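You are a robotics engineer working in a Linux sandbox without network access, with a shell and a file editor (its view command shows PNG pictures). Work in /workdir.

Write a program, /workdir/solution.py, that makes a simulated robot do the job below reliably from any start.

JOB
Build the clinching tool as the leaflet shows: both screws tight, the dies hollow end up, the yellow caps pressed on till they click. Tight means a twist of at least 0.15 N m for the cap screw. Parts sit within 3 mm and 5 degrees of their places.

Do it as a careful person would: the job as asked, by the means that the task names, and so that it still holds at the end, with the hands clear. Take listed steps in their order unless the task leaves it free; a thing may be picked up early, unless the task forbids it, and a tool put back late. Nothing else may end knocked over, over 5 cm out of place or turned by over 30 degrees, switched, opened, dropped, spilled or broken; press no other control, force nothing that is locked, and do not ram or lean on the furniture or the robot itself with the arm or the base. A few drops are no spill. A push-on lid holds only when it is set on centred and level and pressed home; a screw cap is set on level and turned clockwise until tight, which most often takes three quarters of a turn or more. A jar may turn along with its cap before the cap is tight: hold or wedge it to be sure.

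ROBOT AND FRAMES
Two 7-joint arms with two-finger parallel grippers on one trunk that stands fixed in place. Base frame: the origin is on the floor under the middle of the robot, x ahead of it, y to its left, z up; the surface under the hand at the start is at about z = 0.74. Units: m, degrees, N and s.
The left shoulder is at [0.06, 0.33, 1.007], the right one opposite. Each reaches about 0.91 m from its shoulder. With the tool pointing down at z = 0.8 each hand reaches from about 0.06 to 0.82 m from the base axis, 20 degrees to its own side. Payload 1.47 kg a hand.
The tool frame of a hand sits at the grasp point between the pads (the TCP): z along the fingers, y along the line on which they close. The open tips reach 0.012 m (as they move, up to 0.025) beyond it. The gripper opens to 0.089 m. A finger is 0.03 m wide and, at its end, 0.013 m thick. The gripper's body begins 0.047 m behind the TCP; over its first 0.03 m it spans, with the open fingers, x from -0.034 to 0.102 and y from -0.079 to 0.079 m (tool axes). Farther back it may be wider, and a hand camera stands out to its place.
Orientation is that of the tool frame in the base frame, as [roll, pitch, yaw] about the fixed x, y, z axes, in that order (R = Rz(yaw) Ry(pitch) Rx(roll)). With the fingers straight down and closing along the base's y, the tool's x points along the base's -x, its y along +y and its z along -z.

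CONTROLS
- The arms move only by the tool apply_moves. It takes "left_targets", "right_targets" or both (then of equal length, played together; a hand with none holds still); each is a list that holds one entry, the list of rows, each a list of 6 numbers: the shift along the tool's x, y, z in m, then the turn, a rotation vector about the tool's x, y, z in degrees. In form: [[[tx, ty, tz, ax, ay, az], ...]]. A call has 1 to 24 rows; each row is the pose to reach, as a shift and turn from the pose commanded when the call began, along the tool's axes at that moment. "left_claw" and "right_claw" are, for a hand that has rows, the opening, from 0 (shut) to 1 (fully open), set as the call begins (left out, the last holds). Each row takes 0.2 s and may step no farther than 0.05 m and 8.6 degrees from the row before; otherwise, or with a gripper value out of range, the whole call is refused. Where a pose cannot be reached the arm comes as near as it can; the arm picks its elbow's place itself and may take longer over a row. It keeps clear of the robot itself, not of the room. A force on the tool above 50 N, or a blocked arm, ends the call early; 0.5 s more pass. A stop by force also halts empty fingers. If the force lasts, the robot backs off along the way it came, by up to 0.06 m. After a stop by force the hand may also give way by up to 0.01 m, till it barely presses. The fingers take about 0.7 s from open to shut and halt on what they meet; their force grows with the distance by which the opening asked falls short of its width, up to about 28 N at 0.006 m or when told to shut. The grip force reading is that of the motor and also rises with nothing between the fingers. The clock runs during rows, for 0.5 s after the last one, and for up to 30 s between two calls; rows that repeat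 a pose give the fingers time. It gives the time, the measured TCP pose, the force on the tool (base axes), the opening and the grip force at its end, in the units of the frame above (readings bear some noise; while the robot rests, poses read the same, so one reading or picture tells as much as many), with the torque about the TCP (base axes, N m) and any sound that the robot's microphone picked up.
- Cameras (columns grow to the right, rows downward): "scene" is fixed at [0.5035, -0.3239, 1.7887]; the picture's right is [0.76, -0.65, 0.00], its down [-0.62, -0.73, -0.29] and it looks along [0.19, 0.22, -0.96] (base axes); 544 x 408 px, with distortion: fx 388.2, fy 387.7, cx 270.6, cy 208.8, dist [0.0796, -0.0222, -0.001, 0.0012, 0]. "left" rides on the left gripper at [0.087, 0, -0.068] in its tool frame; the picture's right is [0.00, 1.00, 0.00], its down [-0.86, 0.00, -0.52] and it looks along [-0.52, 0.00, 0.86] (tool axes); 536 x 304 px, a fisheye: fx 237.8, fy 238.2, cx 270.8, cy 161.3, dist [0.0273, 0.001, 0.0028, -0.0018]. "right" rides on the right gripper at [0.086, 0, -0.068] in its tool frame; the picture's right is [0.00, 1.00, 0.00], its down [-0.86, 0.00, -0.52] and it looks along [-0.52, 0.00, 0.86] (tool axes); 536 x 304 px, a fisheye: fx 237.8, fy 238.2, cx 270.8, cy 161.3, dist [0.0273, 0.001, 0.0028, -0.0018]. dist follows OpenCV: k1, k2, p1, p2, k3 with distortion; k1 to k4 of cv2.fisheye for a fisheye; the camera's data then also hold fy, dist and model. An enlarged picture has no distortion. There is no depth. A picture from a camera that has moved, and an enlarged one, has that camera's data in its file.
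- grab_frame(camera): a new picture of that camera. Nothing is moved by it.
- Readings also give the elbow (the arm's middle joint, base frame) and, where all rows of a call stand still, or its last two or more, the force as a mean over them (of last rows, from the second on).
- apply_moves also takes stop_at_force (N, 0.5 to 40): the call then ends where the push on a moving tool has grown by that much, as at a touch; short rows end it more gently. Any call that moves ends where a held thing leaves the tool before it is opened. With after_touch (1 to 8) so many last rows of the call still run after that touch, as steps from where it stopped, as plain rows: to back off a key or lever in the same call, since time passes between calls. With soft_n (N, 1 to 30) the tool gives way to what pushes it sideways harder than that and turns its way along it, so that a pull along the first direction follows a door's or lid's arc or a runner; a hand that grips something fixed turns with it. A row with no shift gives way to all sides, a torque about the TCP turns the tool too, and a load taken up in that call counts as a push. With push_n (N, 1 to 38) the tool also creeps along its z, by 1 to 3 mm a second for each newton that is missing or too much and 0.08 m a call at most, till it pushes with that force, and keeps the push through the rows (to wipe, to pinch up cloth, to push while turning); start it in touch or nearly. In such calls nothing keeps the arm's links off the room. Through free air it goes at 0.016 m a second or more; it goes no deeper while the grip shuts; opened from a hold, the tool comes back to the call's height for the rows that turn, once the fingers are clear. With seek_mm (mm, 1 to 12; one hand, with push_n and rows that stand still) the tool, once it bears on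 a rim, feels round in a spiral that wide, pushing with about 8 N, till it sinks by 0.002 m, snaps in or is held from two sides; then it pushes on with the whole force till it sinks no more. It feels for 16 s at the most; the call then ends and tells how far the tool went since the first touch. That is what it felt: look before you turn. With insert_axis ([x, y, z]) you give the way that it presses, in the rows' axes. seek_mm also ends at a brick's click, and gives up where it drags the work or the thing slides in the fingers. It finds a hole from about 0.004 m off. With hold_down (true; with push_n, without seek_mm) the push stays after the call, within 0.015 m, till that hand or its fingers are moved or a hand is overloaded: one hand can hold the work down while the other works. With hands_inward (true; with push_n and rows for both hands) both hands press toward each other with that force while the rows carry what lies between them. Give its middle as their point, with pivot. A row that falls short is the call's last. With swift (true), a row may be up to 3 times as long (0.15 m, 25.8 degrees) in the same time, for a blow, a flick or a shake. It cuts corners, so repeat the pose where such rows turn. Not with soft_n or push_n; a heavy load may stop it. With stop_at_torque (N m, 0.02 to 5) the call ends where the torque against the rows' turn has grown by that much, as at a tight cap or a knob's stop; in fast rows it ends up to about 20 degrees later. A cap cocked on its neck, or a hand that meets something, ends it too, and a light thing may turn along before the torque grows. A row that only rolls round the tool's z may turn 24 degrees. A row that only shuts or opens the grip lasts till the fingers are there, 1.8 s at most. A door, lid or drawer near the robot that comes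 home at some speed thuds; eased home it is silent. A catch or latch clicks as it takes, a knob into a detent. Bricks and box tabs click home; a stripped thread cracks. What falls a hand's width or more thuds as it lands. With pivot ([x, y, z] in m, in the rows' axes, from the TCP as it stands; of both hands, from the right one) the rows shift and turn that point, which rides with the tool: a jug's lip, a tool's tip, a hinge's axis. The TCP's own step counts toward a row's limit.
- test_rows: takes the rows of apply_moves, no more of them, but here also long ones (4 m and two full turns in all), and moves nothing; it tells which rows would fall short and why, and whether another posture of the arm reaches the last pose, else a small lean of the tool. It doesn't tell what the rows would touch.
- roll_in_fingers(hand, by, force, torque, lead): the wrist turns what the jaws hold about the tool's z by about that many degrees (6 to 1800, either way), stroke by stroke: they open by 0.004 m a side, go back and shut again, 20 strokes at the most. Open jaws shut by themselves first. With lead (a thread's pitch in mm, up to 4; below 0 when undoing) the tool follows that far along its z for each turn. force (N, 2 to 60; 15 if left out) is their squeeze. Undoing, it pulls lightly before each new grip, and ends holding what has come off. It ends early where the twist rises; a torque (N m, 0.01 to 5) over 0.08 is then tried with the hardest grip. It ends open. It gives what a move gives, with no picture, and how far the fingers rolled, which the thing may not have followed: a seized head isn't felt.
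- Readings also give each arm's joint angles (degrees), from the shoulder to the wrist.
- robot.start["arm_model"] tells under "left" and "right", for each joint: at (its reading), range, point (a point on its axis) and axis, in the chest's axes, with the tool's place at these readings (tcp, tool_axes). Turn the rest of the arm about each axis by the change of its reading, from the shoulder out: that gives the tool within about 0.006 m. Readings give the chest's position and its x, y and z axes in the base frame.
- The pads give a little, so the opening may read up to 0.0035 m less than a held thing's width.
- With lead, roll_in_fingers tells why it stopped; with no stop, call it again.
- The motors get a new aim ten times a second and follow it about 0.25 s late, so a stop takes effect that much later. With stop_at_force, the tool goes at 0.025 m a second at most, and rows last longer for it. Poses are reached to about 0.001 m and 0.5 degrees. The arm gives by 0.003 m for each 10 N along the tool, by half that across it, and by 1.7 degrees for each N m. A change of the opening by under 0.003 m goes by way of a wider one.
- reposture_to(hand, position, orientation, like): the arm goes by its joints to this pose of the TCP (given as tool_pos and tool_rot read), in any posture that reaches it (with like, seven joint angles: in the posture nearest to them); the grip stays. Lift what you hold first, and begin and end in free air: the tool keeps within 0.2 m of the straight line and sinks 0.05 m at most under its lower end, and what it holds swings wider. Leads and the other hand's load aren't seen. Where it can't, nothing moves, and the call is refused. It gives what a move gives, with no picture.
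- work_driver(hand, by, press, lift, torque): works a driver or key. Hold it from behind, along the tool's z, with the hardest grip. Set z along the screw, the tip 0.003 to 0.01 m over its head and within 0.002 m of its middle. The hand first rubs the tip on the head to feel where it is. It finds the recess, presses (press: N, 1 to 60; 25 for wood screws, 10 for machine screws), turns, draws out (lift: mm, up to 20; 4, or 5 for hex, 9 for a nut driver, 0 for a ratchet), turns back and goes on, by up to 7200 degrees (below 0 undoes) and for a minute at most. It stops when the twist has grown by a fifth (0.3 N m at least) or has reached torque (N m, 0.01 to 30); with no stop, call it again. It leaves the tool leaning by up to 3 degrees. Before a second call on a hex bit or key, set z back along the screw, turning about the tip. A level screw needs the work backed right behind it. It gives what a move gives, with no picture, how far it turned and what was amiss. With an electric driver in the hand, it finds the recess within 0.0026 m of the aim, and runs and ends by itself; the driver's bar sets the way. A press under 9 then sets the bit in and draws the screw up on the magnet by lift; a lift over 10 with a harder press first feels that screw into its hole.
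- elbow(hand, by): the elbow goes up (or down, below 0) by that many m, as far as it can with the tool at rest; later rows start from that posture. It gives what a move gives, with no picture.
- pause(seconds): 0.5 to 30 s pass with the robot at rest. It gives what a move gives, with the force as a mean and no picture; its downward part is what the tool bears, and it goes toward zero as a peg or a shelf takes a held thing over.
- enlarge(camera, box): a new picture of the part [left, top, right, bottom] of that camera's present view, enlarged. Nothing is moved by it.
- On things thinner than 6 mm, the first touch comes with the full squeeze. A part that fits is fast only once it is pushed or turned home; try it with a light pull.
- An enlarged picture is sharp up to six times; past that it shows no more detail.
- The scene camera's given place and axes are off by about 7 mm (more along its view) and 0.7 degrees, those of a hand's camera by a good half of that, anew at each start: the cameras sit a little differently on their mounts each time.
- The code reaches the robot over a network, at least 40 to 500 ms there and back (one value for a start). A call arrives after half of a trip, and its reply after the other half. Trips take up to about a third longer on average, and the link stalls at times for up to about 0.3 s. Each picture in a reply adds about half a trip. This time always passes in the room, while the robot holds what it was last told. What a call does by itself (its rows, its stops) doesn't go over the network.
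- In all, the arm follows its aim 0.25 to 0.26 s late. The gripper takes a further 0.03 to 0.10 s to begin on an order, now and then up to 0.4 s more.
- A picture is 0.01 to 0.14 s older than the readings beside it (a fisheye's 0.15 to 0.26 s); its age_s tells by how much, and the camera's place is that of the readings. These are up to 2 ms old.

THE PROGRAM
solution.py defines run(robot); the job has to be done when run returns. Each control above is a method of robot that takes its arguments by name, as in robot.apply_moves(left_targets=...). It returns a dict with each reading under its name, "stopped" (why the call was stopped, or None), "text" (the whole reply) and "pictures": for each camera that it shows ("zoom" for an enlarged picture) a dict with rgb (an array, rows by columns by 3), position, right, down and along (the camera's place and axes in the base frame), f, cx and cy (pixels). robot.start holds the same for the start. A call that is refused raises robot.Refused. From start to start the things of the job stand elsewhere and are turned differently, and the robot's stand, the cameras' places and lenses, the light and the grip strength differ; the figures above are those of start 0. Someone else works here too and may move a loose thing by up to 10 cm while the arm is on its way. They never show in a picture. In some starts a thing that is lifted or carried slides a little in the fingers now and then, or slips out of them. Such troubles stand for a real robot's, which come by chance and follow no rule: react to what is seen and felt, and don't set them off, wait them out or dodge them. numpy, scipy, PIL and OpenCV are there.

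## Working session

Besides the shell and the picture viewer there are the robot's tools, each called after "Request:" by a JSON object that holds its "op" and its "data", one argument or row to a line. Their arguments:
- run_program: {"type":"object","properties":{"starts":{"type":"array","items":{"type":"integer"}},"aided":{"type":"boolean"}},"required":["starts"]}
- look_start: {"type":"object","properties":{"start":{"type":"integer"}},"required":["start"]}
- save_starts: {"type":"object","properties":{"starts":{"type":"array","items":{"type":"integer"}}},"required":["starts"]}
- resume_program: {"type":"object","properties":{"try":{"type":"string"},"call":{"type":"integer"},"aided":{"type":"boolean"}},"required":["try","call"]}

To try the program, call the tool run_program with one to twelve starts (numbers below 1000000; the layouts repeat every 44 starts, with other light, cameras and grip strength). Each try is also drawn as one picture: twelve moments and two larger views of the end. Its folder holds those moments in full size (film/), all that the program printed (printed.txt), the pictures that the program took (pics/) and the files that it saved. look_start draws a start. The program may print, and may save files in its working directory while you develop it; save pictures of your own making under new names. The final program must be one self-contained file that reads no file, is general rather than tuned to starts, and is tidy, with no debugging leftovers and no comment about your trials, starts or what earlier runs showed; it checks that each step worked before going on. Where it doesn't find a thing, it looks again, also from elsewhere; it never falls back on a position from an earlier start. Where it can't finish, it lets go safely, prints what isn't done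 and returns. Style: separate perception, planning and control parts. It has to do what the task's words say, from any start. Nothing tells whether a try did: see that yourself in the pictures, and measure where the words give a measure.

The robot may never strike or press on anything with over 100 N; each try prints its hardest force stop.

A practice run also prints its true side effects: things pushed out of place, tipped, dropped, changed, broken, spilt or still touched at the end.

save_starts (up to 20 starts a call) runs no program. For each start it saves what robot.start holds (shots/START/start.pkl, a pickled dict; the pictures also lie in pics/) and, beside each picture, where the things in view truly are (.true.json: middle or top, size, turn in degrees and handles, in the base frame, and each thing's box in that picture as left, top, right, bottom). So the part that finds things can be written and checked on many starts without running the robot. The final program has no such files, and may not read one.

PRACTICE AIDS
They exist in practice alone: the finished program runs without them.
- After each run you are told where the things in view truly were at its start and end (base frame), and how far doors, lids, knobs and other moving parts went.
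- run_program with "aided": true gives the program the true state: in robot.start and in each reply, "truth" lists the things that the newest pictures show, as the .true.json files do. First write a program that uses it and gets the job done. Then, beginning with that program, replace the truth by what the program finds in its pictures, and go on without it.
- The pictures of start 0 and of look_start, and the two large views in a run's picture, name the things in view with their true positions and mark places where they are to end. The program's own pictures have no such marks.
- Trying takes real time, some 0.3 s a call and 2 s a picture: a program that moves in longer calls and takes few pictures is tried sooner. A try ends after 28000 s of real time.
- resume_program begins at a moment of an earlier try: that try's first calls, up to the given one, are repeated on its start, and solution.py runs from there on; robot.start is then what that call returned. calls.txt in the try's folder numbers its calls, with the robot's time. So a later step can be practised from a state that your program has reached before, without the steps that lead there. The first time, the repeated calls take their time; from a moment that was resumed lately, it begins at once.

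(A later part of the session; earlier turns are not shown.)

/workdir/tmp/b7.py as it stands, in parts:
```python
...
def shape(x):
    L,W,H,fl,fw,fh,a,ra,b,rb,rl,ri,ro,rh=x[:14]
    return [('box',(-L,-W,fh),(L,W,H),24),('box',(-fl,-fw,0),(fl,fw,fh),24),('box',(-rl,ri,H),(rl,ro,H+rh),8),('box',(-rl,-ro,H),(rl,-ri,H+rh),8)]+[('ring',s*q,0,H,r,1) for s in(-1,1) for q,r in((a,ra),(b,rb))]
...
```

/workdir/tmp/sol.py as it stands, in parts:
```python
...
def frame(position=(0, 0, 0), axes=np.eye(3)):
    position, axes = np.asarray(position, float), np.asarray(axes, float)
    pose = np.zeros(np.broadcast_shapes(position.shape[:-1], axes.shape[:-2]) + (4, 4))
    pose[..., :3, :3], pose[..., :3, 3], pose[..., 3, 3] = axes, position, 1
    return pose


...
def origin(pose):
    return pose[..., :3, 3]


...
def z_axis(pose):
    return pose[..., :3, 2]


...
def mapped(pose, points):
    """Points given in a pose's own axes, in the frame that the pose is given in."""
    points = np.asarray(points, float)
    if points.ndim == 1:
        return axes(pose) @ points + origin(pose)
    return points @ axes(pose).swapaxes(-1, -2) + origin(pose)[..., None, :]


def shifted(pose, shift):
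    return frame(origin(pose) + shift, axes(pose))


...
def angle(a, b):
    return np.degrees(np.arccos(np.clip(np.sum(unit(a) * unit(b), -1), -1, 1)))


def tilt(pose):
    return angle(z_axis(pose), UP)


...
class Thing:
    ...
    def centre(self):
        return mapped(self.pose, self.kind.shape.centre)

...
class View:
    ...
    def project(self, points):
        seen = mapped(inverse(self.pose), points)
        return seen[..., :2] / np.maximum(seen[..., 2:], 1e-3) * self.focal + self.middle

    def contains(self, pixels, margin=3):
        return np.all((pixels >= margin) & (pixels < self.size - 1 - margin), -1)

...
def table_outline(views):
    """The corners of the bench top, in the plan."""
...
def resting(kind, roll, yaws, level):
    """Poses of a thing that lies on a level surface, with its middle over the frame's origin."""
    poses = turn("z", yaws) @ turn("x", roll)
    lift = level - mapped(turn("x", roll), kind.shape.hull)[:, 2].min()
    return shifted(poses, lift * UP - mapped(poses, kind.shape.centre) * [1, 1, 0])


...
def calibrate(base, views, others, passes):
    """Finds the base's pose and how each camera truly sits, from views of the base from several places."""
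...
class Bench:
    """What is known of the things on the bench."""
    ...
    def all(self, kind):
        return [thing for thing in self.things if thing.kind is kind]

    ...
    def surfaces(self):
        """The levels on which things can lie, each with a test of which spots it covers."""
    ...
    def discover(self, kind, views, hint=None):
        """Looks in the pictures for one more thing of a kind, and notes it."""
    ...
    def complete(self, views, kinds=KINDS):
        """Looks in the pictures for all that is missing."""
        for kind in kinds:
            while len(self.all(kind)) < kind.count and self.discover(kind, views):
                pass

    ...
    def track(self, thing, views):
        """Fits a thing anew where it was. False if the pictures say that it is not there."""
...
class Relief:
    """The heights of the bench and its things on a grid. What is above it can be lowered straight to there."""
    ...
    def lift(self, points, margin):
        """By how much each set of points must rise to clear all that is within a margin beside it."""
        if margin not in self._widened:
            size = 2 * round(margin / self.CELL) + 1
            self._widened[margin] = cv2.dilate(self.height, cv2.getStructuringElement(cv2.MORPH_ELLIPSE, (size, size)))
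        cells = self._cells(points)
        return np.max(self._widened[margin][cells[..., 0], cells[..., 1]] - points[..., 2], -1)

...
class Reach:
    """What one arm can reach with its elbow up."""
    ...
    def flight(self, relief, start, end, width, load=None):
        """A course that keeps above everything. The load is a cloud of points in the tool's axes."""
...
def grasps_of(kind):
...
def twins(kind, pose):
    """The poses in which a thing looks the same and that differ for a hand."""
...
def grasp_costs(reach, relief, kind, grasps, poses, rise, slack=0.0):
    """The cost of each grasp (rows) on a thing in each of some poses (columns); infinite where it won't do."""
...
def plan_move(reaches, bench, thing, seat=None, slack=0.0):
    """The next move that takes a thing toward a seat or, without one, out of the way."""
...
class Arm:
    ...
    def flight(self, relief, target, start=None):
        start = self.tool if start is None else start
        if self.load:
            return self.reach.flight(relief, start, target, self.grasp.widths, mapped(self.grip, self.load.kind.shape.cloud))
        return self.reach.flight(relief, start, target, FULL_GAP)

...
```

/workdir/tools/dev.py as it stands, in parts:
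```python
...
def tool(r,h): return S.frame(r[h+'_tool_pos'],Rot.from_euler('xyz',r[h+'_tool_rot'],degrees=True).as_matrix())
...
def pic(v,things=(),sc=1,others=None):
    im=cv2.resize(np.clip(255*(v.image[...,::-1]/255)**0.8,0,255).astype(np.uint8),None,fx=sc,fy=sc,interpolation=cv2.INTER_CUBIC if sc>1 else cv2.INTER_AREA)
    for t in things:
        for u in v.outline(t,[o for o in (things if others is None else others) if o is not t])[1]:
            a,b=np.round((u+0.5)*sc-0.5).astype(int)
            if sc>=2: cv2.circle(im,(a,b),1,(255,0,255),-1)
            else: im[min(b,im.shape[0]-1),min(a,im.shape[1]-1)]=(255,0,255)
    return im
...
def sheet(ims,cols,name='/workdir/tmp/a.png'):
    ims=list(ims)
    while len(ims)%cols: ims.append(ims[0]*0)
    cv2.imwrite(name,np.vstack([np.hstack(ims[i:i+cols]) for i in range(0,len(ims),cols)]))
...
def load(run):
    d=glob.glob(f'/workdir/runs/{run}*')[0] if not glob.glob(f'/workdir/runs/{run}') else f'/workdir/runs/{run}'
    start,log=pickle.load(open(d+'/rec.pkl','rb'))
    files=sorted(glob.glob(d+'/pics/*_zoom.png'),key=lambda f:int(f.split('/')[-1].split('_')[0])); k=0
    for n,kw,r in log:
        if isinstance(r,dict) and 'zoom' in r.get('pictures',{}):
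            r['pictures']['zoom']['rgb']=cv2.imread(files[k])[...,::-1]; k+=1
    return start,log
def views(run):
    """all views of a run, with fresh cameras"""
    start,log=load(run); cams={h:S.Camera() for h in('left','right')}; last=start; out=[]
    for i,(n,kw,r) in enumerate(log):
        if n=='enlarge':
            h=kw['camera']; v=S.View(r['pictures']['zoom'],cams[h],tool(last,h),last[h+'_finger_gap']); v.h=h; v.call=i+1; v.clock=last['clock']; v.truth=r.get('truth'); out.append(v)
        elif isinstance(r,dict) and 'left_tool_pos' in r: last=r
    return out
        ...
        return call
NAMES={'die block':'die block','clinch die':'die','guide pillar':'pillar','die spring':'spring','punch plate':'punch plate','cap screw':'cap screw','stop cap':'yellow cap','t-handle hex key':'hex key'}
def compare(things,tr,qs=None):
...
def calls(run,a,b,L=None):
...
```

View /workdir/runs/021_start14/film.png

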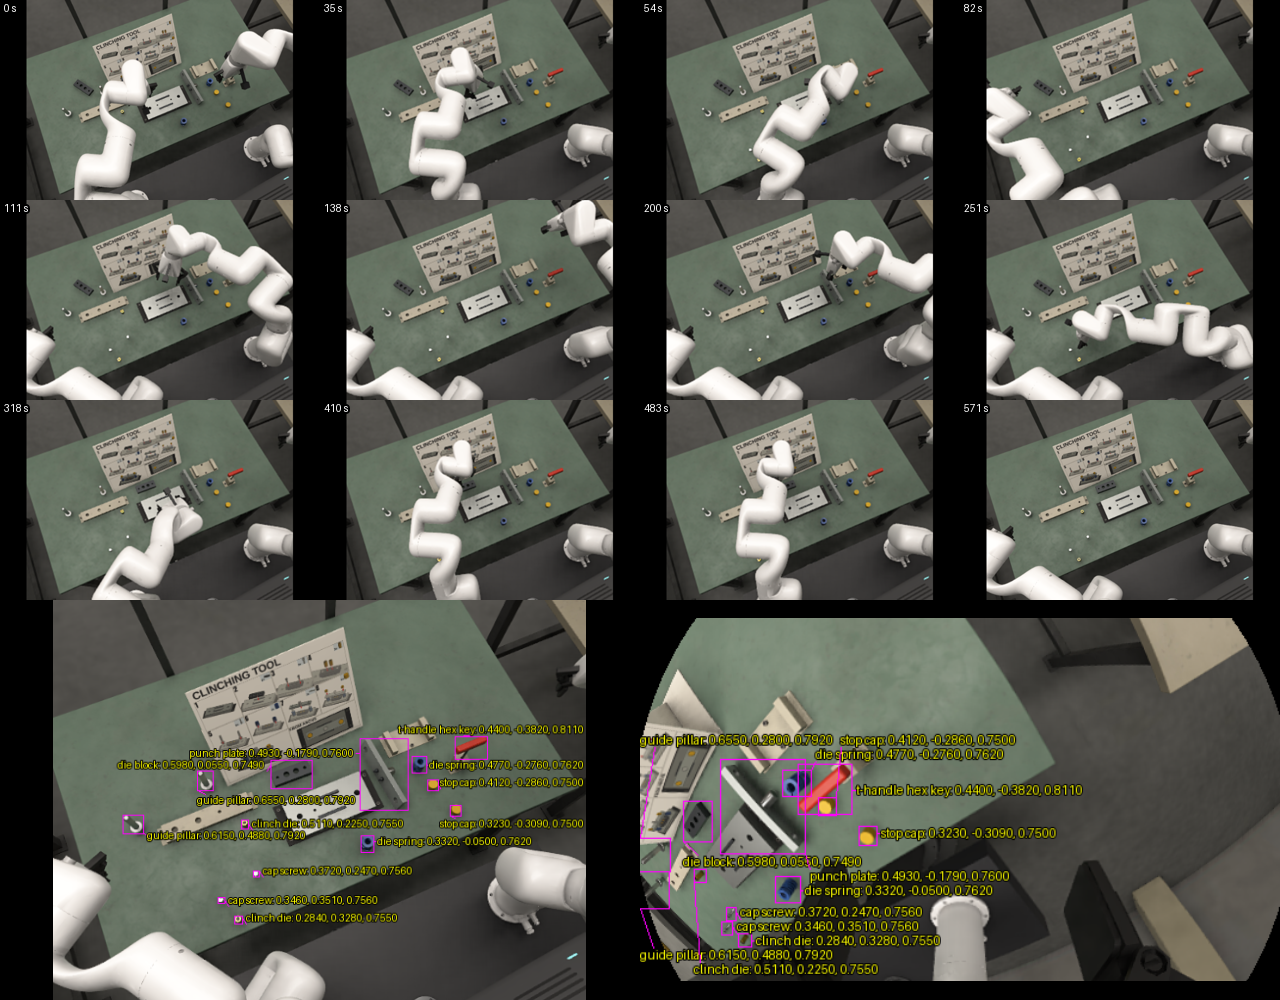

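```bash
cd /workdir; cat > tmp/k3.py <<'E'
exec(open('/workdir/tools/dev.py').read())
for d in sorted(glob.glob('runs/*/rec.pkl')):
    st,log=pickle.load(open(d,'rb')); t0=None; n=0
    for i,(nm,kw,r) in enumerate(log):
        if not isinstance(r,dict) or 'left_tool_pos' not in r: continue
        for h in('left','right'):
            if kw.get(h+'_claw')==0: t0=(r['clock'],r[h+'_tool_pos'],r[h+'_finger_gap']); n+=1
        if 'left the tool' in (r['stopped'] or ''):
            h='left' if 'left_targets' in kw else 'right'
            print(d.split('/')[1],'call',i+1,'grip#',n,'t',round(r['clock']),'after %.1fs'%(r['clock']-t0[0]),'w%.0f'%(t0[2]*1000),np.round(t0[1],2),'->',np.round(r[h+'_tool_pos'],2))
    print(d.split('/')[1],'grips',n)
E
OMP_NUM_THREADS=1 python3 tmp/k3.py
```

```text
016_start0 grips 0
016_start1 grips 0
016_start13 grips 0
016_start7 grips 0
017_start6 grips 2
017_start7 call 422 grip# 20 t 690 after 3.8s w16 [0.35 0.53 0.79] -> [0.39 0.5  0.9 ]
017_start7 call 449 grip# 21 t 733 after 4.0s w16 [0.36 0.52 0.77] -> [0.37 0.52 0.89]
017_start7 call 483 grip# 22 t 786 after 3.7s w16 [0.36 0.53 0.77] -> [0.36 0.53 0.88]
017_start7 call 509 grip# 23 t 825 after 4.8s w16 [0.37 0.56 0.77] -> [0.4  0.55 0.84]
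017_start7 grips 25
018_start7 grips 0Traceback (most recent call last):
  File "/workdir/tmp/k3.py", line 10, in <module>
    print(d.split('/')[1],'call',i+1,'grip#',n,'t',round(r['clock']),'after %.1fs'%(r['clock']-t0[0]),'w%.0f'%(t0[2]*1000),np.round(t0[1],2),'->',np.round(r[h+'_tool_pos'],2))
                                                                                               ~~^^^
TypeError: 'NoneType' object is not subscriptable
```

```bash
cd /workdir; sed -i "s/runs\/\*\/rec.pkl/runs\/02*\/rec.pkl/" tmp/k3.py; OMP_NUM_THREADS=1 python3 tmp/k3.py; grep -h "slipped" runs/02*/printed.txt
```

```text
020_start10 grips 20
020_start15 grips 27
020_start6 call 381 grip# 21 t 722 after 48.5s w16 [0.45 0.5  0.81] -> [0.65 0.6  0.86]
020_start6 call 393 grip# 21 t 738 after 65.5s w16 [0.45 0.5  0.81] -> [0.65 0.6  0.86]
020_start6 call 410 grip# 21 t 762 after 89.5s w16 [0.45 0.5  0.81] -> [0.66 0.59 0.87]
020_start6 grips 30
020_start7 call 331 grip# 21 t 593 after 5.0s w15 [0.49 0.35 0.81] -> [0.51 0.16 0.87]
020_start7 grips 21
021_start0 grips 78
021_start1 call 343 grip# 19 t 744 after 5.3s w16 [0.69 0.34 0.79] -> [0.6 0.2 0.9]
021_start1 grips 20
021_start12 grips 19
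021_start13 grips 16
021_start14 call 134 grip# 1 t 296 after 9.7s w40 [0.73 0.37 0.77] -> [0.52 0.03 0.83]
021_start14 grips 1
021_start2 grips 26
021_start7 grips 27
021_start9 grips 14
Trying to fit pillar 1 of 2: the pillar has slipped out of the fingers.
Trying to fit die 1 of 2: the die has slipped out of the fingers.
Trying to fit die block 1 of 1: the die block has slipped out of the fingers.
```

```bash
cd /workdir; cat runs/020_start6/printed.txt; python3 - <<'E'
exec(open('/workdir/tools/dev.py').read())
L=load('020_start6')
calls('',352,395,L)
print(L[1][380][2]['text'][:700])
E
```

```text
Trying to fit pillar 2 of 2: the left arm fell short.
Trying to fit pillar 2 of 2: the left arm was stopped (stopped in row 4 (left hand): the held thing left the tool; the commanded pose is now the measured one).
Trying to fit pillar 2 of 2: the left arm fell short.
Trying to fit pillar 2 of 2: the left arm was stopped (stopped in row 4 (left hand): the held thing left the tool; the commanded pose is now the measured one).
Trying to fit pillar 2 of 2: the left arm fell short.
Trying to fit pillar 2 of 2: the left arm was stopped (stopped in row 1 (left hand): the held thing left the tool; the commanded pose is now the measured one).
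Trying to fit pillar 2 of 2: the pillar could not be gripped.
In the last pictures a spring is not clearly in its place.
The clinching tool is built.
352 673 l app 3 0.4468 0.4956 0.8107 F0.6 0.9 0.0 Tz0.00 g16.2/28 claw=0.0  
353 675 l app 5 0.4465 0.4954 0.8221 F-0.7 -0.2 -2.2 Tz0.02 g16.2/28 force=14  
354 680 l app 21 0.4631 0.1523 0.8841 F0.6 0.6 -2.6 Tz0.00 g16.2/28   
355 682 l app 9 0.4186 0.0661 0.8506 F0.3 -0.8 -2.2 Tz-0.03 g16.2/28   
356 enlarge {}
357 685 l app 4 0.4207 0.0673 0.8396 F-0.7 -1.2 -2.4 Tz0.01 g16.2/28   
358 686 l app 2 0.4189 0.0669 0.8402 F-0.7 0.1 -2.0 Tz-0.01 g16.2/28   
359 687 l app 2 0.4199 0.0664 0.8393 F-0.3 0.6 -0.8 Tz-0.01 g16.2/28   
360 688 l app 2 0.4199 0.0665 0.8398 F0.3 0.2 -1.6 Tz-0.01 g16.2/28   
361 689 l app 2 0.4198 0.0680 0.8396 F0.1 0.2 -1.7 Tz-0.03 g16.2/28   
362 692 l app 11 0.4198 0.0673 0.8159 F-0.7 -0.9 -1.2 Tz0.00 g16.2/28 force=4 the force on the tool changed by as much 
363 693 l app 3 0.4198 0.0673 0.8162 F-0.3 0.5 -1.6 Tz0.01 g16.2/28   
364 694 l app 4 0.4199 0.0669 0.8157 F-3.6 1.1 6.5 Tz0.00 g16.2/28 force=12  
365 696 l app 3 0.4197 0.0671 0.8157 F0.6 -1.7 2.4 Tz-0.01 g16.2/28   
366 698 l app 3 0.4193 0.0670 0.8156 F-0.4 -0.3 0.0 Tz-0.02 g28.4/0 claw=0.31  
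367 699 l app 6 0.4212 0.0675 0.8699 F0.2 -0.1 0.4 Tz-0.02 g28.4/0   
368 enlarge {}
369 test_rows {}
370 test_rows {}
371 708 l app 21 0.6566 0.6012 0.8686 F-0.3 0.4 5.3 Tz0.02 g28.4/1 claw=0.31  
372 709 l app 3 0.6574 0.6033 0.8674 F0.0 -0.1 9.0 Tz-0.01 g29.1/1 claw=0.31  
373 enlarge {}
374 710 l app 2 0.6574 0.6003 0.8495 F0.6 -1.3 16.8 Tz0.01 g38.1/19   
375 test_rows {}
376 test_rows {}
377 716 l app 10 0.6492 0.6021 0.8550 F0.6 -0.2 10.7 Tz0.02 g32.9/8 claw=0.31  
378 enlarge {}
379 test_rows {}
380 test_rows {}
381 722 l app 7 0.6486 0.6004 0.8613 F0.5 -0.4 3.5 Tz0.01 g28.8/1 claw=0.31 the held thing left the tool; the comman 
382 test_rows {}
383 test_rows {}
384 727 l app 7 0.6539 0.5972 0.8625 F-0.5 -0.9 4.4 Tz0.01 g28.8/0 claw=0.31  
385 enlarge {}
386 728 l app 2 0.6558 0.5961 0.8514 F-0.5 -0.6 15.2 Tz-0.01 g36.7/18   
387 test_rows {}
388 test_rows {}
389 734 l app 14 0.6546 0.5952 0.8564 F-0.4 -1.5 10.7 Tz0.02 g31.4/7 claw=0.31  
390 enlarge {}
391 test_rows {}
392 test_rows {}
393 738 l app 7 0.6534 0.5964 0.8617 F-1.2 -1.4 3.4 Tz-0.02 g29.1/0 claw=0.31 the held thing left the tool; the comman 
394 test_rows {}
395 test_rows {}
clock: 721.5
left_tool_pos: [0.6486, 0.6004, 0.8613]
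left_tool_rot: [179.9, 0.7, -4.3]
left_wrist_force: [0.5, -0.4, 3.5]
left_ft_torque: [0.02, -0.02, 0.01]
left_finger_gap: 0.0288
left_grasp_force: 0.9
left_joint angles: [-35.2, 42.5, 15.7, 74.8, -12.0, 65.0, -22.6]
left_elbow: [0.2596, 0.4531, 1.1923]
right_tool_pos: [0.3804, -0.5503, 1.1]
right_tool_rot: [179.9, -5.0, -34.2]
right_wrist_force: [0.2, -1.0, 0.3]
right_ft_torque: [0.02, 0.0, 0.02]
right_finger_gap: 0.088
right_grasp_force: 0.1
right_joint angles: [-32.2, -21.3, -1.8, 117.5, -0.8, 78.8, 0.4]
right_elbow: [0.0104, -0.3009, 1.2984]
left joints allow a turn about the tool's z of: [170.0, -220.0]
chest position: [-0.0001, -0.000
```

```bash
cd /workdir; cat > tmp/k1.py <<'E'
exec(open('/workdir/tools/dev.py').read())
ims=[]
for run in ('021_start12','021_start13','021_start7','020_start10','020_start15','020_start6'):
    V=views(run)
    sel=[v for v in V if v.truth and any('hex' in t['name'] and np.linalg.norm(np.subtract(t['centre'],v.tool[:3,3]))<0.085 for t in v.truth)]
    print(run,[v.call for v in sel], [round(float(S.angle(S.z_axis(v.tool),-S.UP))) for v in sel])
    ims+=[cv2.resize(pic(v),(400,400)) for v in (sel[0],sel[-1])]
sheet(ims,4)
E
OMP_NUM_THREADS=1 python3 tmp/k1.py
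```

```text
021_start12 [223, 234, 244, 254, 266, 276, 286, 296, 317] [0, 1, 1, 1, 1, 1, 2, 1, 2]
021_start13 [302, 304, 315, 325, 338, 350, 360, 370, 384, 398, 408, 422, 436, 450, 464, 474, 486, 496, 516] [0, 0, 1, 0, 1, 1, 1, 1, 2, 2, 2, 1, 2, 1, 1, 0, 1, 2, 1]
021_start7 [264, 275, 285, 476] [0, 1, 1, 30]
020_start10 [200, 211, 224, 238, 250, 264, 274, 288, 299, 313, 324, 337, 348, 368] [0, 1, 1, 2, 2, 2, 2, 1, 1, 1, 1, 1, 1, 1]
020_start15 [261, 275, 289, 298, 311] [0, 0, 0, 0, 0]
020_start6 [252, 262, 275, 285, 287, 289] [0, 1, 1, 1, 0, 0]
```

View /workdir/tmp/a.png

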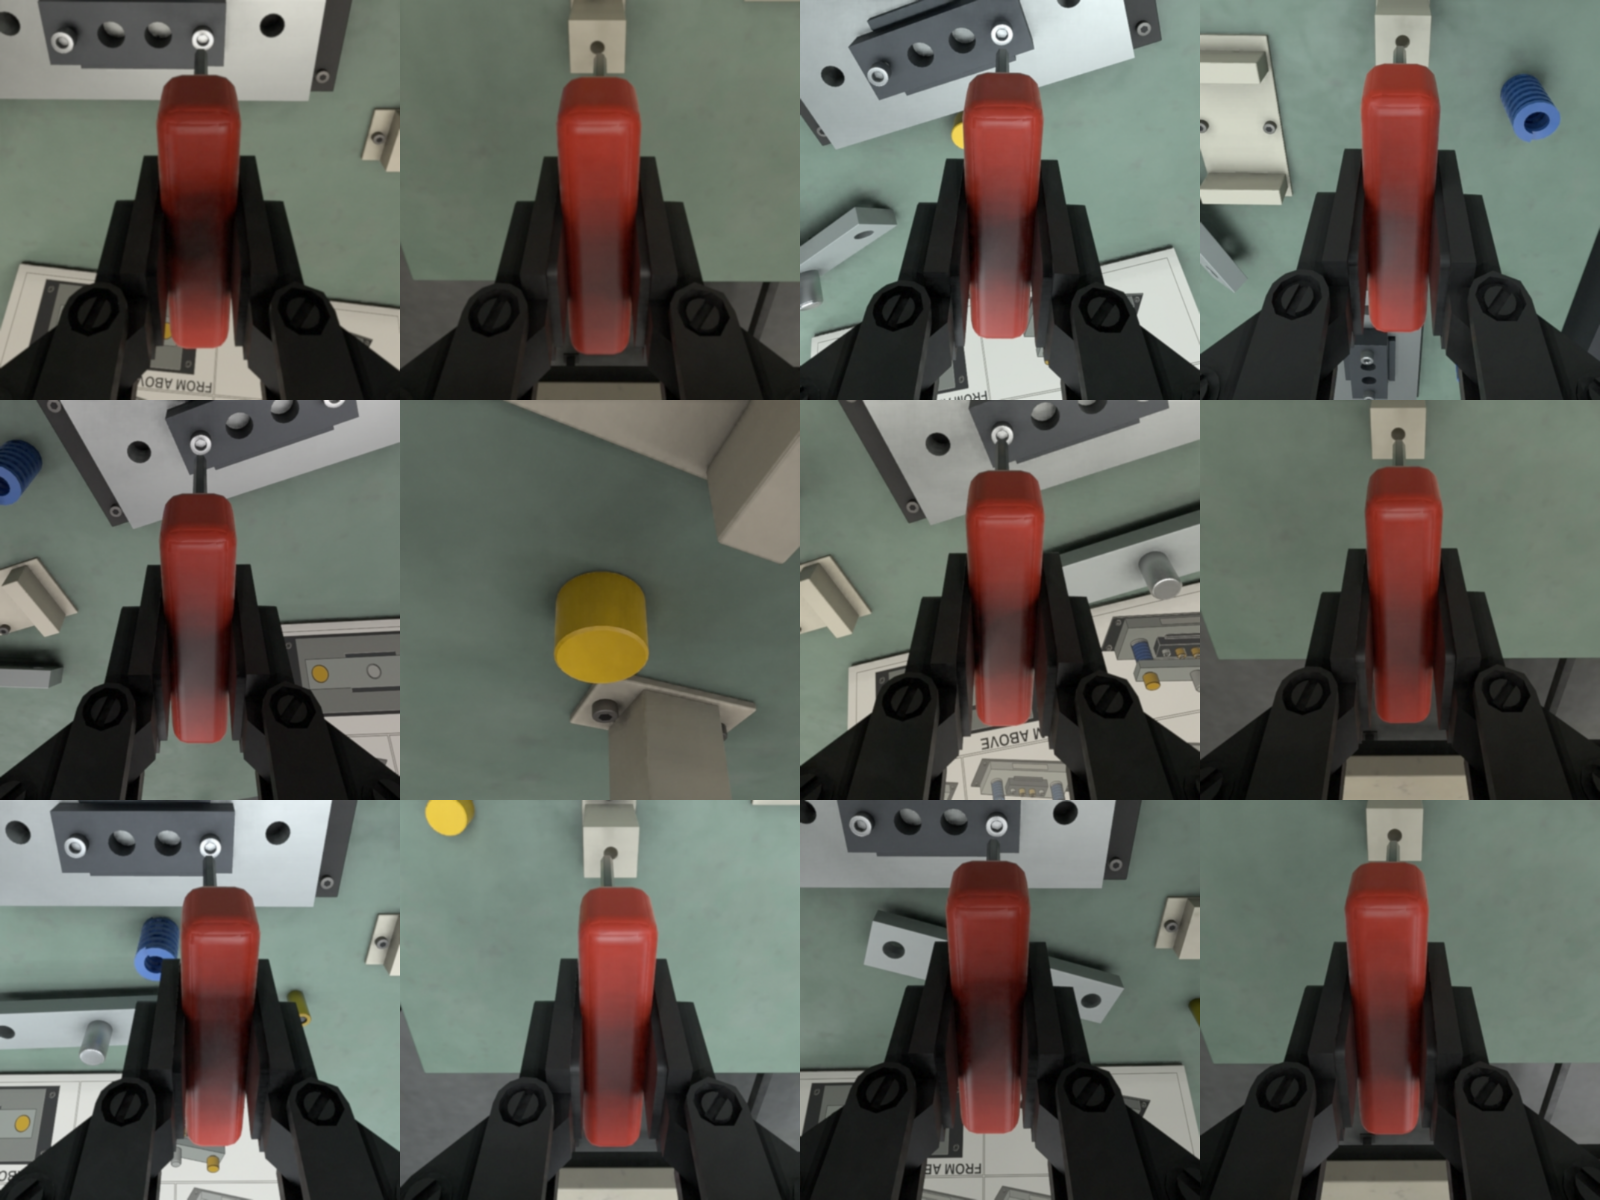

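```bash
cd /workdir; for s in 021_start13 021_start12 021_start2 021_start9; do echo == $s; awk '/plan_key/{p=1} /plan_move die /{p=0} p' runs/$s/trace.txt | cut -c1-110 | head -48; done
```

```text
== 021_start13
 285   540 plan_key hex key R c-1.6 seat w18 b30 lean1/1 spin-88/-88 [5.0s]
 292   562 track hex key True q0.74 d(0.3 -0.1 0.1)mm (-0.4 -0.3 0.1)deg 
 302   584 fit_in_hand q0.65 d(-0.0 0.2 -3.0)mm (-0.0 0.0 0.2)deg 
 304   586 fit_in_hand q0.64 d(0.9 -0.0 -0.2)mm (0.0 0.5 -0.1)deg 
 312   608 stroke False calls 13 peak 0.05 
 315   617 fit_in_hand q0.66 d(-2.2 0.3 1.9)mm (-0.2 -1.0 0.1)deg 
 322   639 stroke False calls 10 peak 0.04 
 325   648 fit_in_hand q0.73 d(-0.3 -0.2 0.2)mm (0.1 -0.2 -0.1)deg 
 335   674 stroke False calls 13 peak 0.02 
 338   682 fit_in_hand q0.69 d(-0.1 0.1 0.0)mm (-0.1 -0.0 -0.0)deg 
 347   707 stroke False calls 12 peak 0.03 
 350   716 fit_in_hand q0.68 d(-0.8 0.2 -0.4)mm (-0.1 -0.4 0.0)deg 
 357   738 stroke False calls 10 peak 0.04 
 360   747 fit_in_hand q0.71 d(-0.3 -0.0 -0.3)mm (0.1 -0.2 -0.1)deg 
 367   770 stroke False calls 10 peak 0.04 
 370   779 fit_in_hand q0.72 d(-0.4 0.0 0.0)mm (-0.0 -0.2 -0.1)deg 
 381   806 stroke False calls 14 peak 0.06 
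 384   814 fit_in_hand q0.59 d(-0.6 -0.5 0.9)mm (0.1 -0.3 0.2)deg 
 395   841 stroke False calls 14 peak 0.04 
 398   850 fit_in_hand q0.65 d(-0.1 0.1 -0.4)mm (0.0 -0.1 -0.1)deg 
 405   873 stroke False calls 10 peak 0.04 
 408   882 fit_in_hand q0.63 d(0.3 -0.1 0.2)mm (0.0 0.1 0.1)deg 
 420   906 stroke True calls 15 peak 0.34 
 422   911 fit_in_hand q0.66 d(-0.1 0.2 -0.1)mm (-0.0 -0.1 -0.1)deg 
 433   938 stroke False calls 13 peak 0.03 
 436   947 fit_in_hand q0.60 d(-0.9 0.1 1.0)mm (-0.1 0.9 0.0)deg 
 447   975 stroke False calls 14 peak 0.03 
 450   984 fit_in_hand q0.65 d(0.6 0.2 -1.0)mm (0.0 0.2 -0.0)deg 
 461  1012 stroke False calls 14 peak 0.03 
 464  1021 fit_in_hand q0.69 d(-0.0 0.3 0.0)mm (-0.1 -0.0 -0.0)deg 
 471  1046 stroke False calls 10 peak 0.04 
 474  1055 fit_in_hand q0.67 d(-0.8 -0.2 0.7)mm (0.0 -0.4 0.2)deg 
 483  1081 stroke False calls 12 peak 0.03 
 486  1090 fit_in_hand q0.64 d(-0.1 0.0 -0.3)mm (0.1 -0.1 -0.2)deg 
 493  1114 stroke False calls 10 peak 0.03 
 496  1124 fit_in_hand q0.68 d(0.6 -0.1 -1.0)mm (0.0 0.3 0.0)deg 
 514  1159 stroke True calls 21 peak 0.36 
 516  1164 fit_in_hand q0.66 d(-0.4 -0.3 0.8)mm (0.2 -0.2 -0.1)deg 
 524  1176 lower short -0.8 calls 3 F[-2.28  0.11  3.99]  
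 528  1181 track hex key True q0.52 d(0.3 1.5 -3.0)mm (-0.0 0.0 -0.4)deg 
== 021_start12
 208   457 plan_key hex key R c-1.6 seat w18 b30 lean1/1 spin83/83 [7.7s]
 216   485 track hex key True q0.81 d(-0.1 0.8 0.1)mm (0.6 0.1 -0.0)deg 
 223   504 fit_in_hand q0.65 d(-1.6 0.4 -2.3)mm (-0.1 -0.7 0.0)deg 
 232   525 stroke True calls 12 peak 0.34 
 234   529 fit_in_hand q0.72 d(0.1 -0.3 -0.0)mm (0.1 0.1 0.0)deg 
 241   556 stroke False calls 9 peak 0.06 
 244   566 fit_in_hand q0.72 d(-0.4 0.2 0.0)mm (-0.0 -0.2 -0.1)deg 
 251   593 stroke False calls 10 peak 0.03 
 254   603 fit_in_hand q0.72 d(-0.3 -0.2 -0.2)mm (-0.0 -0.1 0.1)deg 
 263   632 stroke False calls 12 peak 0.03 
 266   642 fit_in_hand q0.72 d(-0.4 0.3 -0.1)mm (-0.0 -0.2 -0.1)deg 
 273   668 stroke False calls 10 peak 0.03 
 276   678 fit_in_hand q0.71 d(-0.6 -0.1 -0.2)mm (0.0 -0.3 0.1)deg 
 283   705 stroke False calls 10 peak 0.03 
 286   715 fit_in_hand q0.73 d(-0.3 -0.1 -0.1)mm (0.1 -0.2 -0.1)deg 
 293   742 stroke False calls 10 peak 0.04 
 296   752 fit_in_hand q0.69 d(-0.0 -0.2 0.0)mm (0.1 0.0 -0.0)deg 
 314   790 stroke True calls 21 peak 0.39 
 317   796 fit_in_hand q0.67 d(-0.2 -0.1 -0.2)mm (0.1 -0.1 -0.0)deg 
 325   812 lower short 0.6 calls 3 F[-0.4 -0.7  0.1]  
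 329   818 track hex key True q0.54 d(-0.0 -1.3 -3.0)mm (-0.0 -0.0 -0.5)deg 
== 021_start2
 265   490 plan_key hex key R c0.7 seat w18 b26 lean9/9 spin-95/-95 [6.1s]
 272   512 track hex key True q0.72 d(0.1 -0.1 0.2)mm (-0.7 -0.3 -0.2)deg 
 281   531 fit_in_hand q0.64 d(4.5 0.5 -1.4)mm (0.1 0.6 0.2)deg 
 283   533 fit_in_hand q0.70 d(-0.8 0.0 -2.2)mm (0.1 -0.5 -0.2)deg 
 290   548 stroke False calls 12 peak 0.01 
 292   552 fit_in_hand q0.72 d(-1.8 0.0 0.3)mm (-0.0 0.6 0.0)deg 
 300   568 stroke False calls 10 peak 0.02 
 302   573 fit_in_hand q0.63 d(9.3 0.1 1.6)mm (0.1 -0.3 -0.0)deg 
 304   575 fit_in_hand q0.72 d(-8.0 -0.0 0.2)mm (-0.0 1.0 0.1)deg 
 306   577 fit_in_hand q0.66 d(1.0 0.0 -2.0)mm (0.0 0.3 0.0)deg 
 317   595 stroke True calls 17 peak 0.36 
 319   599 fit_in_hand q0.73 d(-0.0 -0.2 1.5)mm (-0.0 0.0 -0.3)deg 
 326   613 stroke True calls 9 peak 0.38 
 329   621 fit_in_hand q0.65 d(-5.6 -0.0 -1.6)mm (-0.0 -2.9 0.1)deg 
 331   623 fit_in_hand q0.67 d(3.4 -0.0 0.3)mm (-0.1 0.2 0.3)deg 
 333   625 fit_in_hand q0.77 d(-0.2 0.0 -0.4)mm (-0.0 -0.1 0.1)deg 
 338   631 lower short 48.1 calls 3 F[ 0.  -0.4 -0.2]  
 341   635 fit_in_hand q0.74 d(0.4 -0.0 -0.1)mm (-0.0 0.2 0.0)deg 
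 349   644 lower short 48.2 calls 3 F[-0.2  0.7 -0.9]  
 350   656 feel d(-1.4 2.4 -46.1)mm (-0.4 -0.4 -0.3)deg 
 353   659 lower short 2.1 calls 3 F[ 0.6 -0.7 -0.1]  
 357   664 track hex key True q0.52 d(-0.8 3.9 -3.0)mm (-0.0 -0.0 -0.2)deg 
== 021_start9
 269   564 plan_key hex key R c-1.7 seat w18 b30 lean1/1 spin-81/-81 [7.8s]
 276   587 track hex key True q0.74 d(0.1 -1.3 0.1)mm (-0.9 -0.2 0.2)deg 
 283   607 fit_in_hand q0.67 d(-0.9 0.3 -0.6)mm (-0.0 -0.4 -0.0)deg 
 292   626 stroke True calls 12 peak 0.35 
 294   629 fit_in_hand q0.61 d(1.4 -0.3 0.6)mm (0.1 0.7 -0.1)deg 
 304   657 stroke False calls 12 peak 0.06 
 307   666 fit_in_hand q0.67 d(0.2 -0.2 0.3)mm (0.1 0.1 0.1)deg 
 318   695 stroke False calls 14 peak 0.06 
 321   704 fit_in_hand q0.67 d(0.4 0.5 0.1)mm (-0.2 0.2 -0.1)deg 
 332   733 stroke False calls 14 peak 0.06 
 335   743 fit_in_hand q0.68 d(-1.8 0.6 0.4)mm (-0.2 -0.8 0.0)deg 
 342   768 stroke False calls 10 peak 0.04 
 345   778 fit_in_hand q0.65 d(0.8 0.0 -0.6)mm (0.0 0.4 -0.1)deg 
 352   802 stroke False calls 10 peak 0.05 
 355   812 fit_in_hand q0.70 d(-0.8 0.1 0.7)mm (-0.1 -0.3 0.0)deg 
 366   841 stroke False calls 14 peak 0.03 
 369   851 fit_in_hand q0.69 d(0.0 -0.1 -1.6)mm (0.0 -1.4 0.0)deg 
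 384   886 stroke True calls 18 peak 0.35 
 387   894 fit_in_hand q0.67 d(-0.5 -0.3 -0.5)mm (0.1 -0.2 -0.0)deg 
 392   905 lower short 5.5 calls 3 F[0.3 0.3 0.3]  
 396   910 track hex key True q0.51 d(-0.3 1.6 -3.0)mm (-0.0 -0.0 -0.3)deg 
```

```bash
cd /workdir; ls tmp/things_*; cat > tmp/mk.py <<'E'
exec(open('/workdir/tools/dev.py').read())
for run in sys.argv[1:]:
    f=f'tmp/things_{run}.pkl'
    if os.path.exists(f): continue
    V=views(run); 
    k=2 if V[2].call>14 else 4
    b=S.Bench(S.table_outline(V[:k])); b.discover(S.LEAFLET,V[:k]); base=b.discover(S.BASE,V[:k])
    W=V[k:k+20]
    S.calibrate(base,[v for v in W if v.contains(v.project(base.centre))],[],[(24,16,10,6,3,2),(10,6,3,2),(3,2,2)])
    b.track(b.all(S.LEAFLET)[0],V[:k])
    pickle.dump(({h:next(v.camera.mount for v in V if v.h==h) for h in('left','right')},[(t.kind.name,t.pose) for t in b.things],b.outline),open(f'tmp/cal_{run}.pkl','wb'))
    b.complete(W); pickle.dump([(t.kind.name,t.pose) for t in b.things],open(f,'wb')); print(run,k,len(b.things),flush=True)
E
(OMP_NUM_THREADS=1 python3 tmp/mk.py 021_start0 021_start2 021_start14 > tmp/o1.txt 2>&1 &) ; OMP_NUM_THREADS=1 python3 tmp/mk.py 021_start9 021_start12 021_start1; cat tmp/o1.txt
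```

```text
tmp/things_016_start1.pkl
tmp/things_016_start13.pkl
021_start9 4 18
021_start12 4 18
021_start1 4 18
021_start0 4 18
021_start2 4 18
```

```bash
cd /workdir; (OMP_NUM_THREADS=1 python3 tmp/mk.py 020_start6 020_start7 020_start10 020_start15 > tmp/o2.txt 2>&1 &); cat > tmp/mc.py <<'E'
exec(open('/workdir/tools/dev.py').read())
K={k.name:k for k in (*S.KINDS,S.BASE,S.LEAFLET)}
R=[S.Reach(np.array([0.06,s*0.33,1.007])) for s in(1,-1)]
def bench(run):
    b=S.Bench(pickle.load(open(f'tmp/cal_{run}.pkl','rb'))[2]); b.things=[S.Thing(K[n],p) for n,p in pickle.load(open(f'tmp/things_{run}.pkl','rb'))]; return b
def fall(b,t,xy,rng):
    """a resting pose near a spot, pushed out of what it overlaps"""
    others=b.others(t); rel=S.Relief(others)
    rolls={'cap screw':[83]*5+[180],'die':[90]*4+[0,180],'pillar':[96],'spring':[90,90,0],'yellow cap':[0,180,90],'die block':[0,0,0,90],'punch plate':[36,36,111,90],'hex key':[87]*4+[180]}[t.kind.name]
    roll=rng.choice(rolls); yaw=rng.uniform(0,360); xy=xy+rng.normal(size=2)*0.025
    for k in range(300):
        p=np.r_[xy+rng.normal(size=2)*0.0004*k,0]; yw=yaw+rng.normal()*0.3*k
        lv=max([l for l,w in S.Bench.surfaces(type('B',(),dict(things=others,covers=b.covers))()) if w(p)]+[0])
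        if lv==0: return None
        pose=S.shifted(S.resting(t.kind,roll,yw,lv),p)
        if rel.lift(S.mapped(pose,t.kind.shape.cloud),0)<0.0008: return pose
def samples(run,n,rng):
    b=bench(run); base=b.all(S.BASE)[0]; out=[]
    def drops(t,goal):
        m=S.plan_move(R,b,t,goal,0.01)
        if not np.isfinite(m.cost): return
        path=R[m.arm].flight(S.Relief(b.others(t)),m.pick,m.goal@m.grasp.tools,m.grasp.widths)
        for _ in range(n):
            u=np.clip(rng.uniform(-0.1,1.15),0,1); pose=fall(b,t,path[int(u*(len(path)-1)),:2,3],rng)
            if pose is not None: out.append((run,[(x.kind.name,pose if x is t else x.pose,x.fitted) for x in b.things],b.things.index(t)))
    for st in S.STEPS:
        for x in st.xs:
            seat=base.pose@S.frame((x,0,st.height)); t=min([t for t in b.all(st.kind) if t.loose],key=lambda t:np.linalg.norm(t.centre-S.origin(seat)))
            drops(t,seat); t.pose=seat; t.fitted=True
        if st.kind is S.SCREW:
            key=b.all(S.KEY)[0]
            for _ in range(n):
                u=np.clip(rng.uniform(-0.1,1.3),0,1); pose=fall(b,key,(key.centre*(1-u)+base.centre*u)[:2],rng)
                if pose is not None: out.append((run,[(x.kind.name,pose if x is key else x.pose,x.fitted) for x in b.things],b.things.index(key)))
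    return out
def scene(s):
    b=S.Bench(pickle.load(open(f'tmp/cal_{s[0]}.pkl','rb'))[2]); b.things=[S.Thing(K[n],p,f) for n,p,f in s[1]]; return b,b.things[s[2]]
def pickable(b,t,others=None):
    rel=S.Relief(b.others(t) if others is None else others)
    return min(S.grasp_costs(r,rel,t.kind,S.grasps_of(t.kind),S.twins(t.kind,t.pose),0.06).min() for r in R)
def draw(b,t,size=300,half=0.16,extra=()):
    im=np.full((size,size,3),(60,90,60),np.uint8); f=lambda p:np.round(((t.centre-p)[...,[1,0]]/half+1)*size/2).astype(np.int32)
    for x in sorted(b.things,key=lambda x:(x is t,x.centre[2])):
        for s in x.kind.shape.solids:
            h=cv2.convexHull(f(S.mapped(x.pose,s.hull))); cv2.fillConvexPoly(im,h,(0,0,255) if x is t else (0,200,255) if x.loose else (170,170,170)); cv2.polylines(im,[h],True,(0,0,0))
    for e in extra: cv2.polylines(im,[f(e)],False,(255,255,0),1)
    return im
if __name__=='__main__':
    rng=np.random.default_rng(0); A=[]
    for run in sys.argv[1:]: A+=samples(run,4,rng); print(run,len(A),flush=True)
    pickle.dump(A,open('tmp/mc.pkl','wb'))
E
cat tmp/o1.txt; time OMP_NUM_THREADS=1 python3 tmp/mc.py 021_start0 021_start2 021_start14 021_start9 021_start12 021_start1 016_start13; cat tmp/o2.txt
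```

```text
021_start0 4 18
021_start2 4 18
021_start14 4 18
021_start0 52
021_start2 104
021_start14 156
021_start9 204
021_start12 256
021_start1 308
016_start13 356
020_start6 4 18
020_start7 4 18
real	3m3.281s
user	2m47.687s
sys	0m13.094s
```

```bash
cd /workdir; cat > tmp/mc2.py <<'E'
exec(open('/workdir/tmp/mc.py').read().split("if __name__")[0])
A=pickle.load(open('tmp/mc.pkl','rb')); bad=[]; tally={}
idx=range(len(A)) if len(sys.argv)<2 else pickle.load(open('tmp/mc_bad.pkl','rb'))
for i in idx:
    b,t=scene(A[i]); c=pickable(b,t); k=tally.setdefault(t.kind.name,[0,0,0]); k[0]+=1
    if not np.isfinite(c):
        k[1]+=1
        if not np.isfinite(pickable(b,t,[x for x in b.others(t) if not x.loose or x.kind is S.KEY])): k[2]+=1; bad.append(i)
print(tally,bad)
if len(sys.argv)<2: pickle.dump(bad,open('tmp/mc_bad.pkl','wb'))
ims=[]
for i in bad[:48]:
    b,t=scene(A[i]); im=draw(b,t,200); cv2.putText(im,'%d %s T%.0f'%(i,t.kind.name[-6:],S.tilt(t.pose)),(2,12),0,0.45,(255,255,255)); ims.append(im)
sheet(ims,8)
E
time OMP_NUM_THREADS=1 python3 tmp/mc2.py
```

```text
{'die block': [28, 2, 1], 'cap screw': [52, 14, 12], 'hex key': [28, 3, 3], 'die': [52, 3, 3], 'pillar': [56, 2, 2], 'spring': [56, 6, 6], 'punch plate': [28, 6, 6], 'yellow cap': [56, 4, 4]} [8, 41, 56, 58, 60, 63, 65, 73, 100, 106, 125, 127, 137, 142, 146, 169, 170, 179, 194, 208, 210, 213, 215, 239, 246, 254, 262, 265, 267, 291, 298, 303, 307, 333, 336, 338, 346]
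real	1m26.147s
user	1m14.467s
sys	0m10.839s
```

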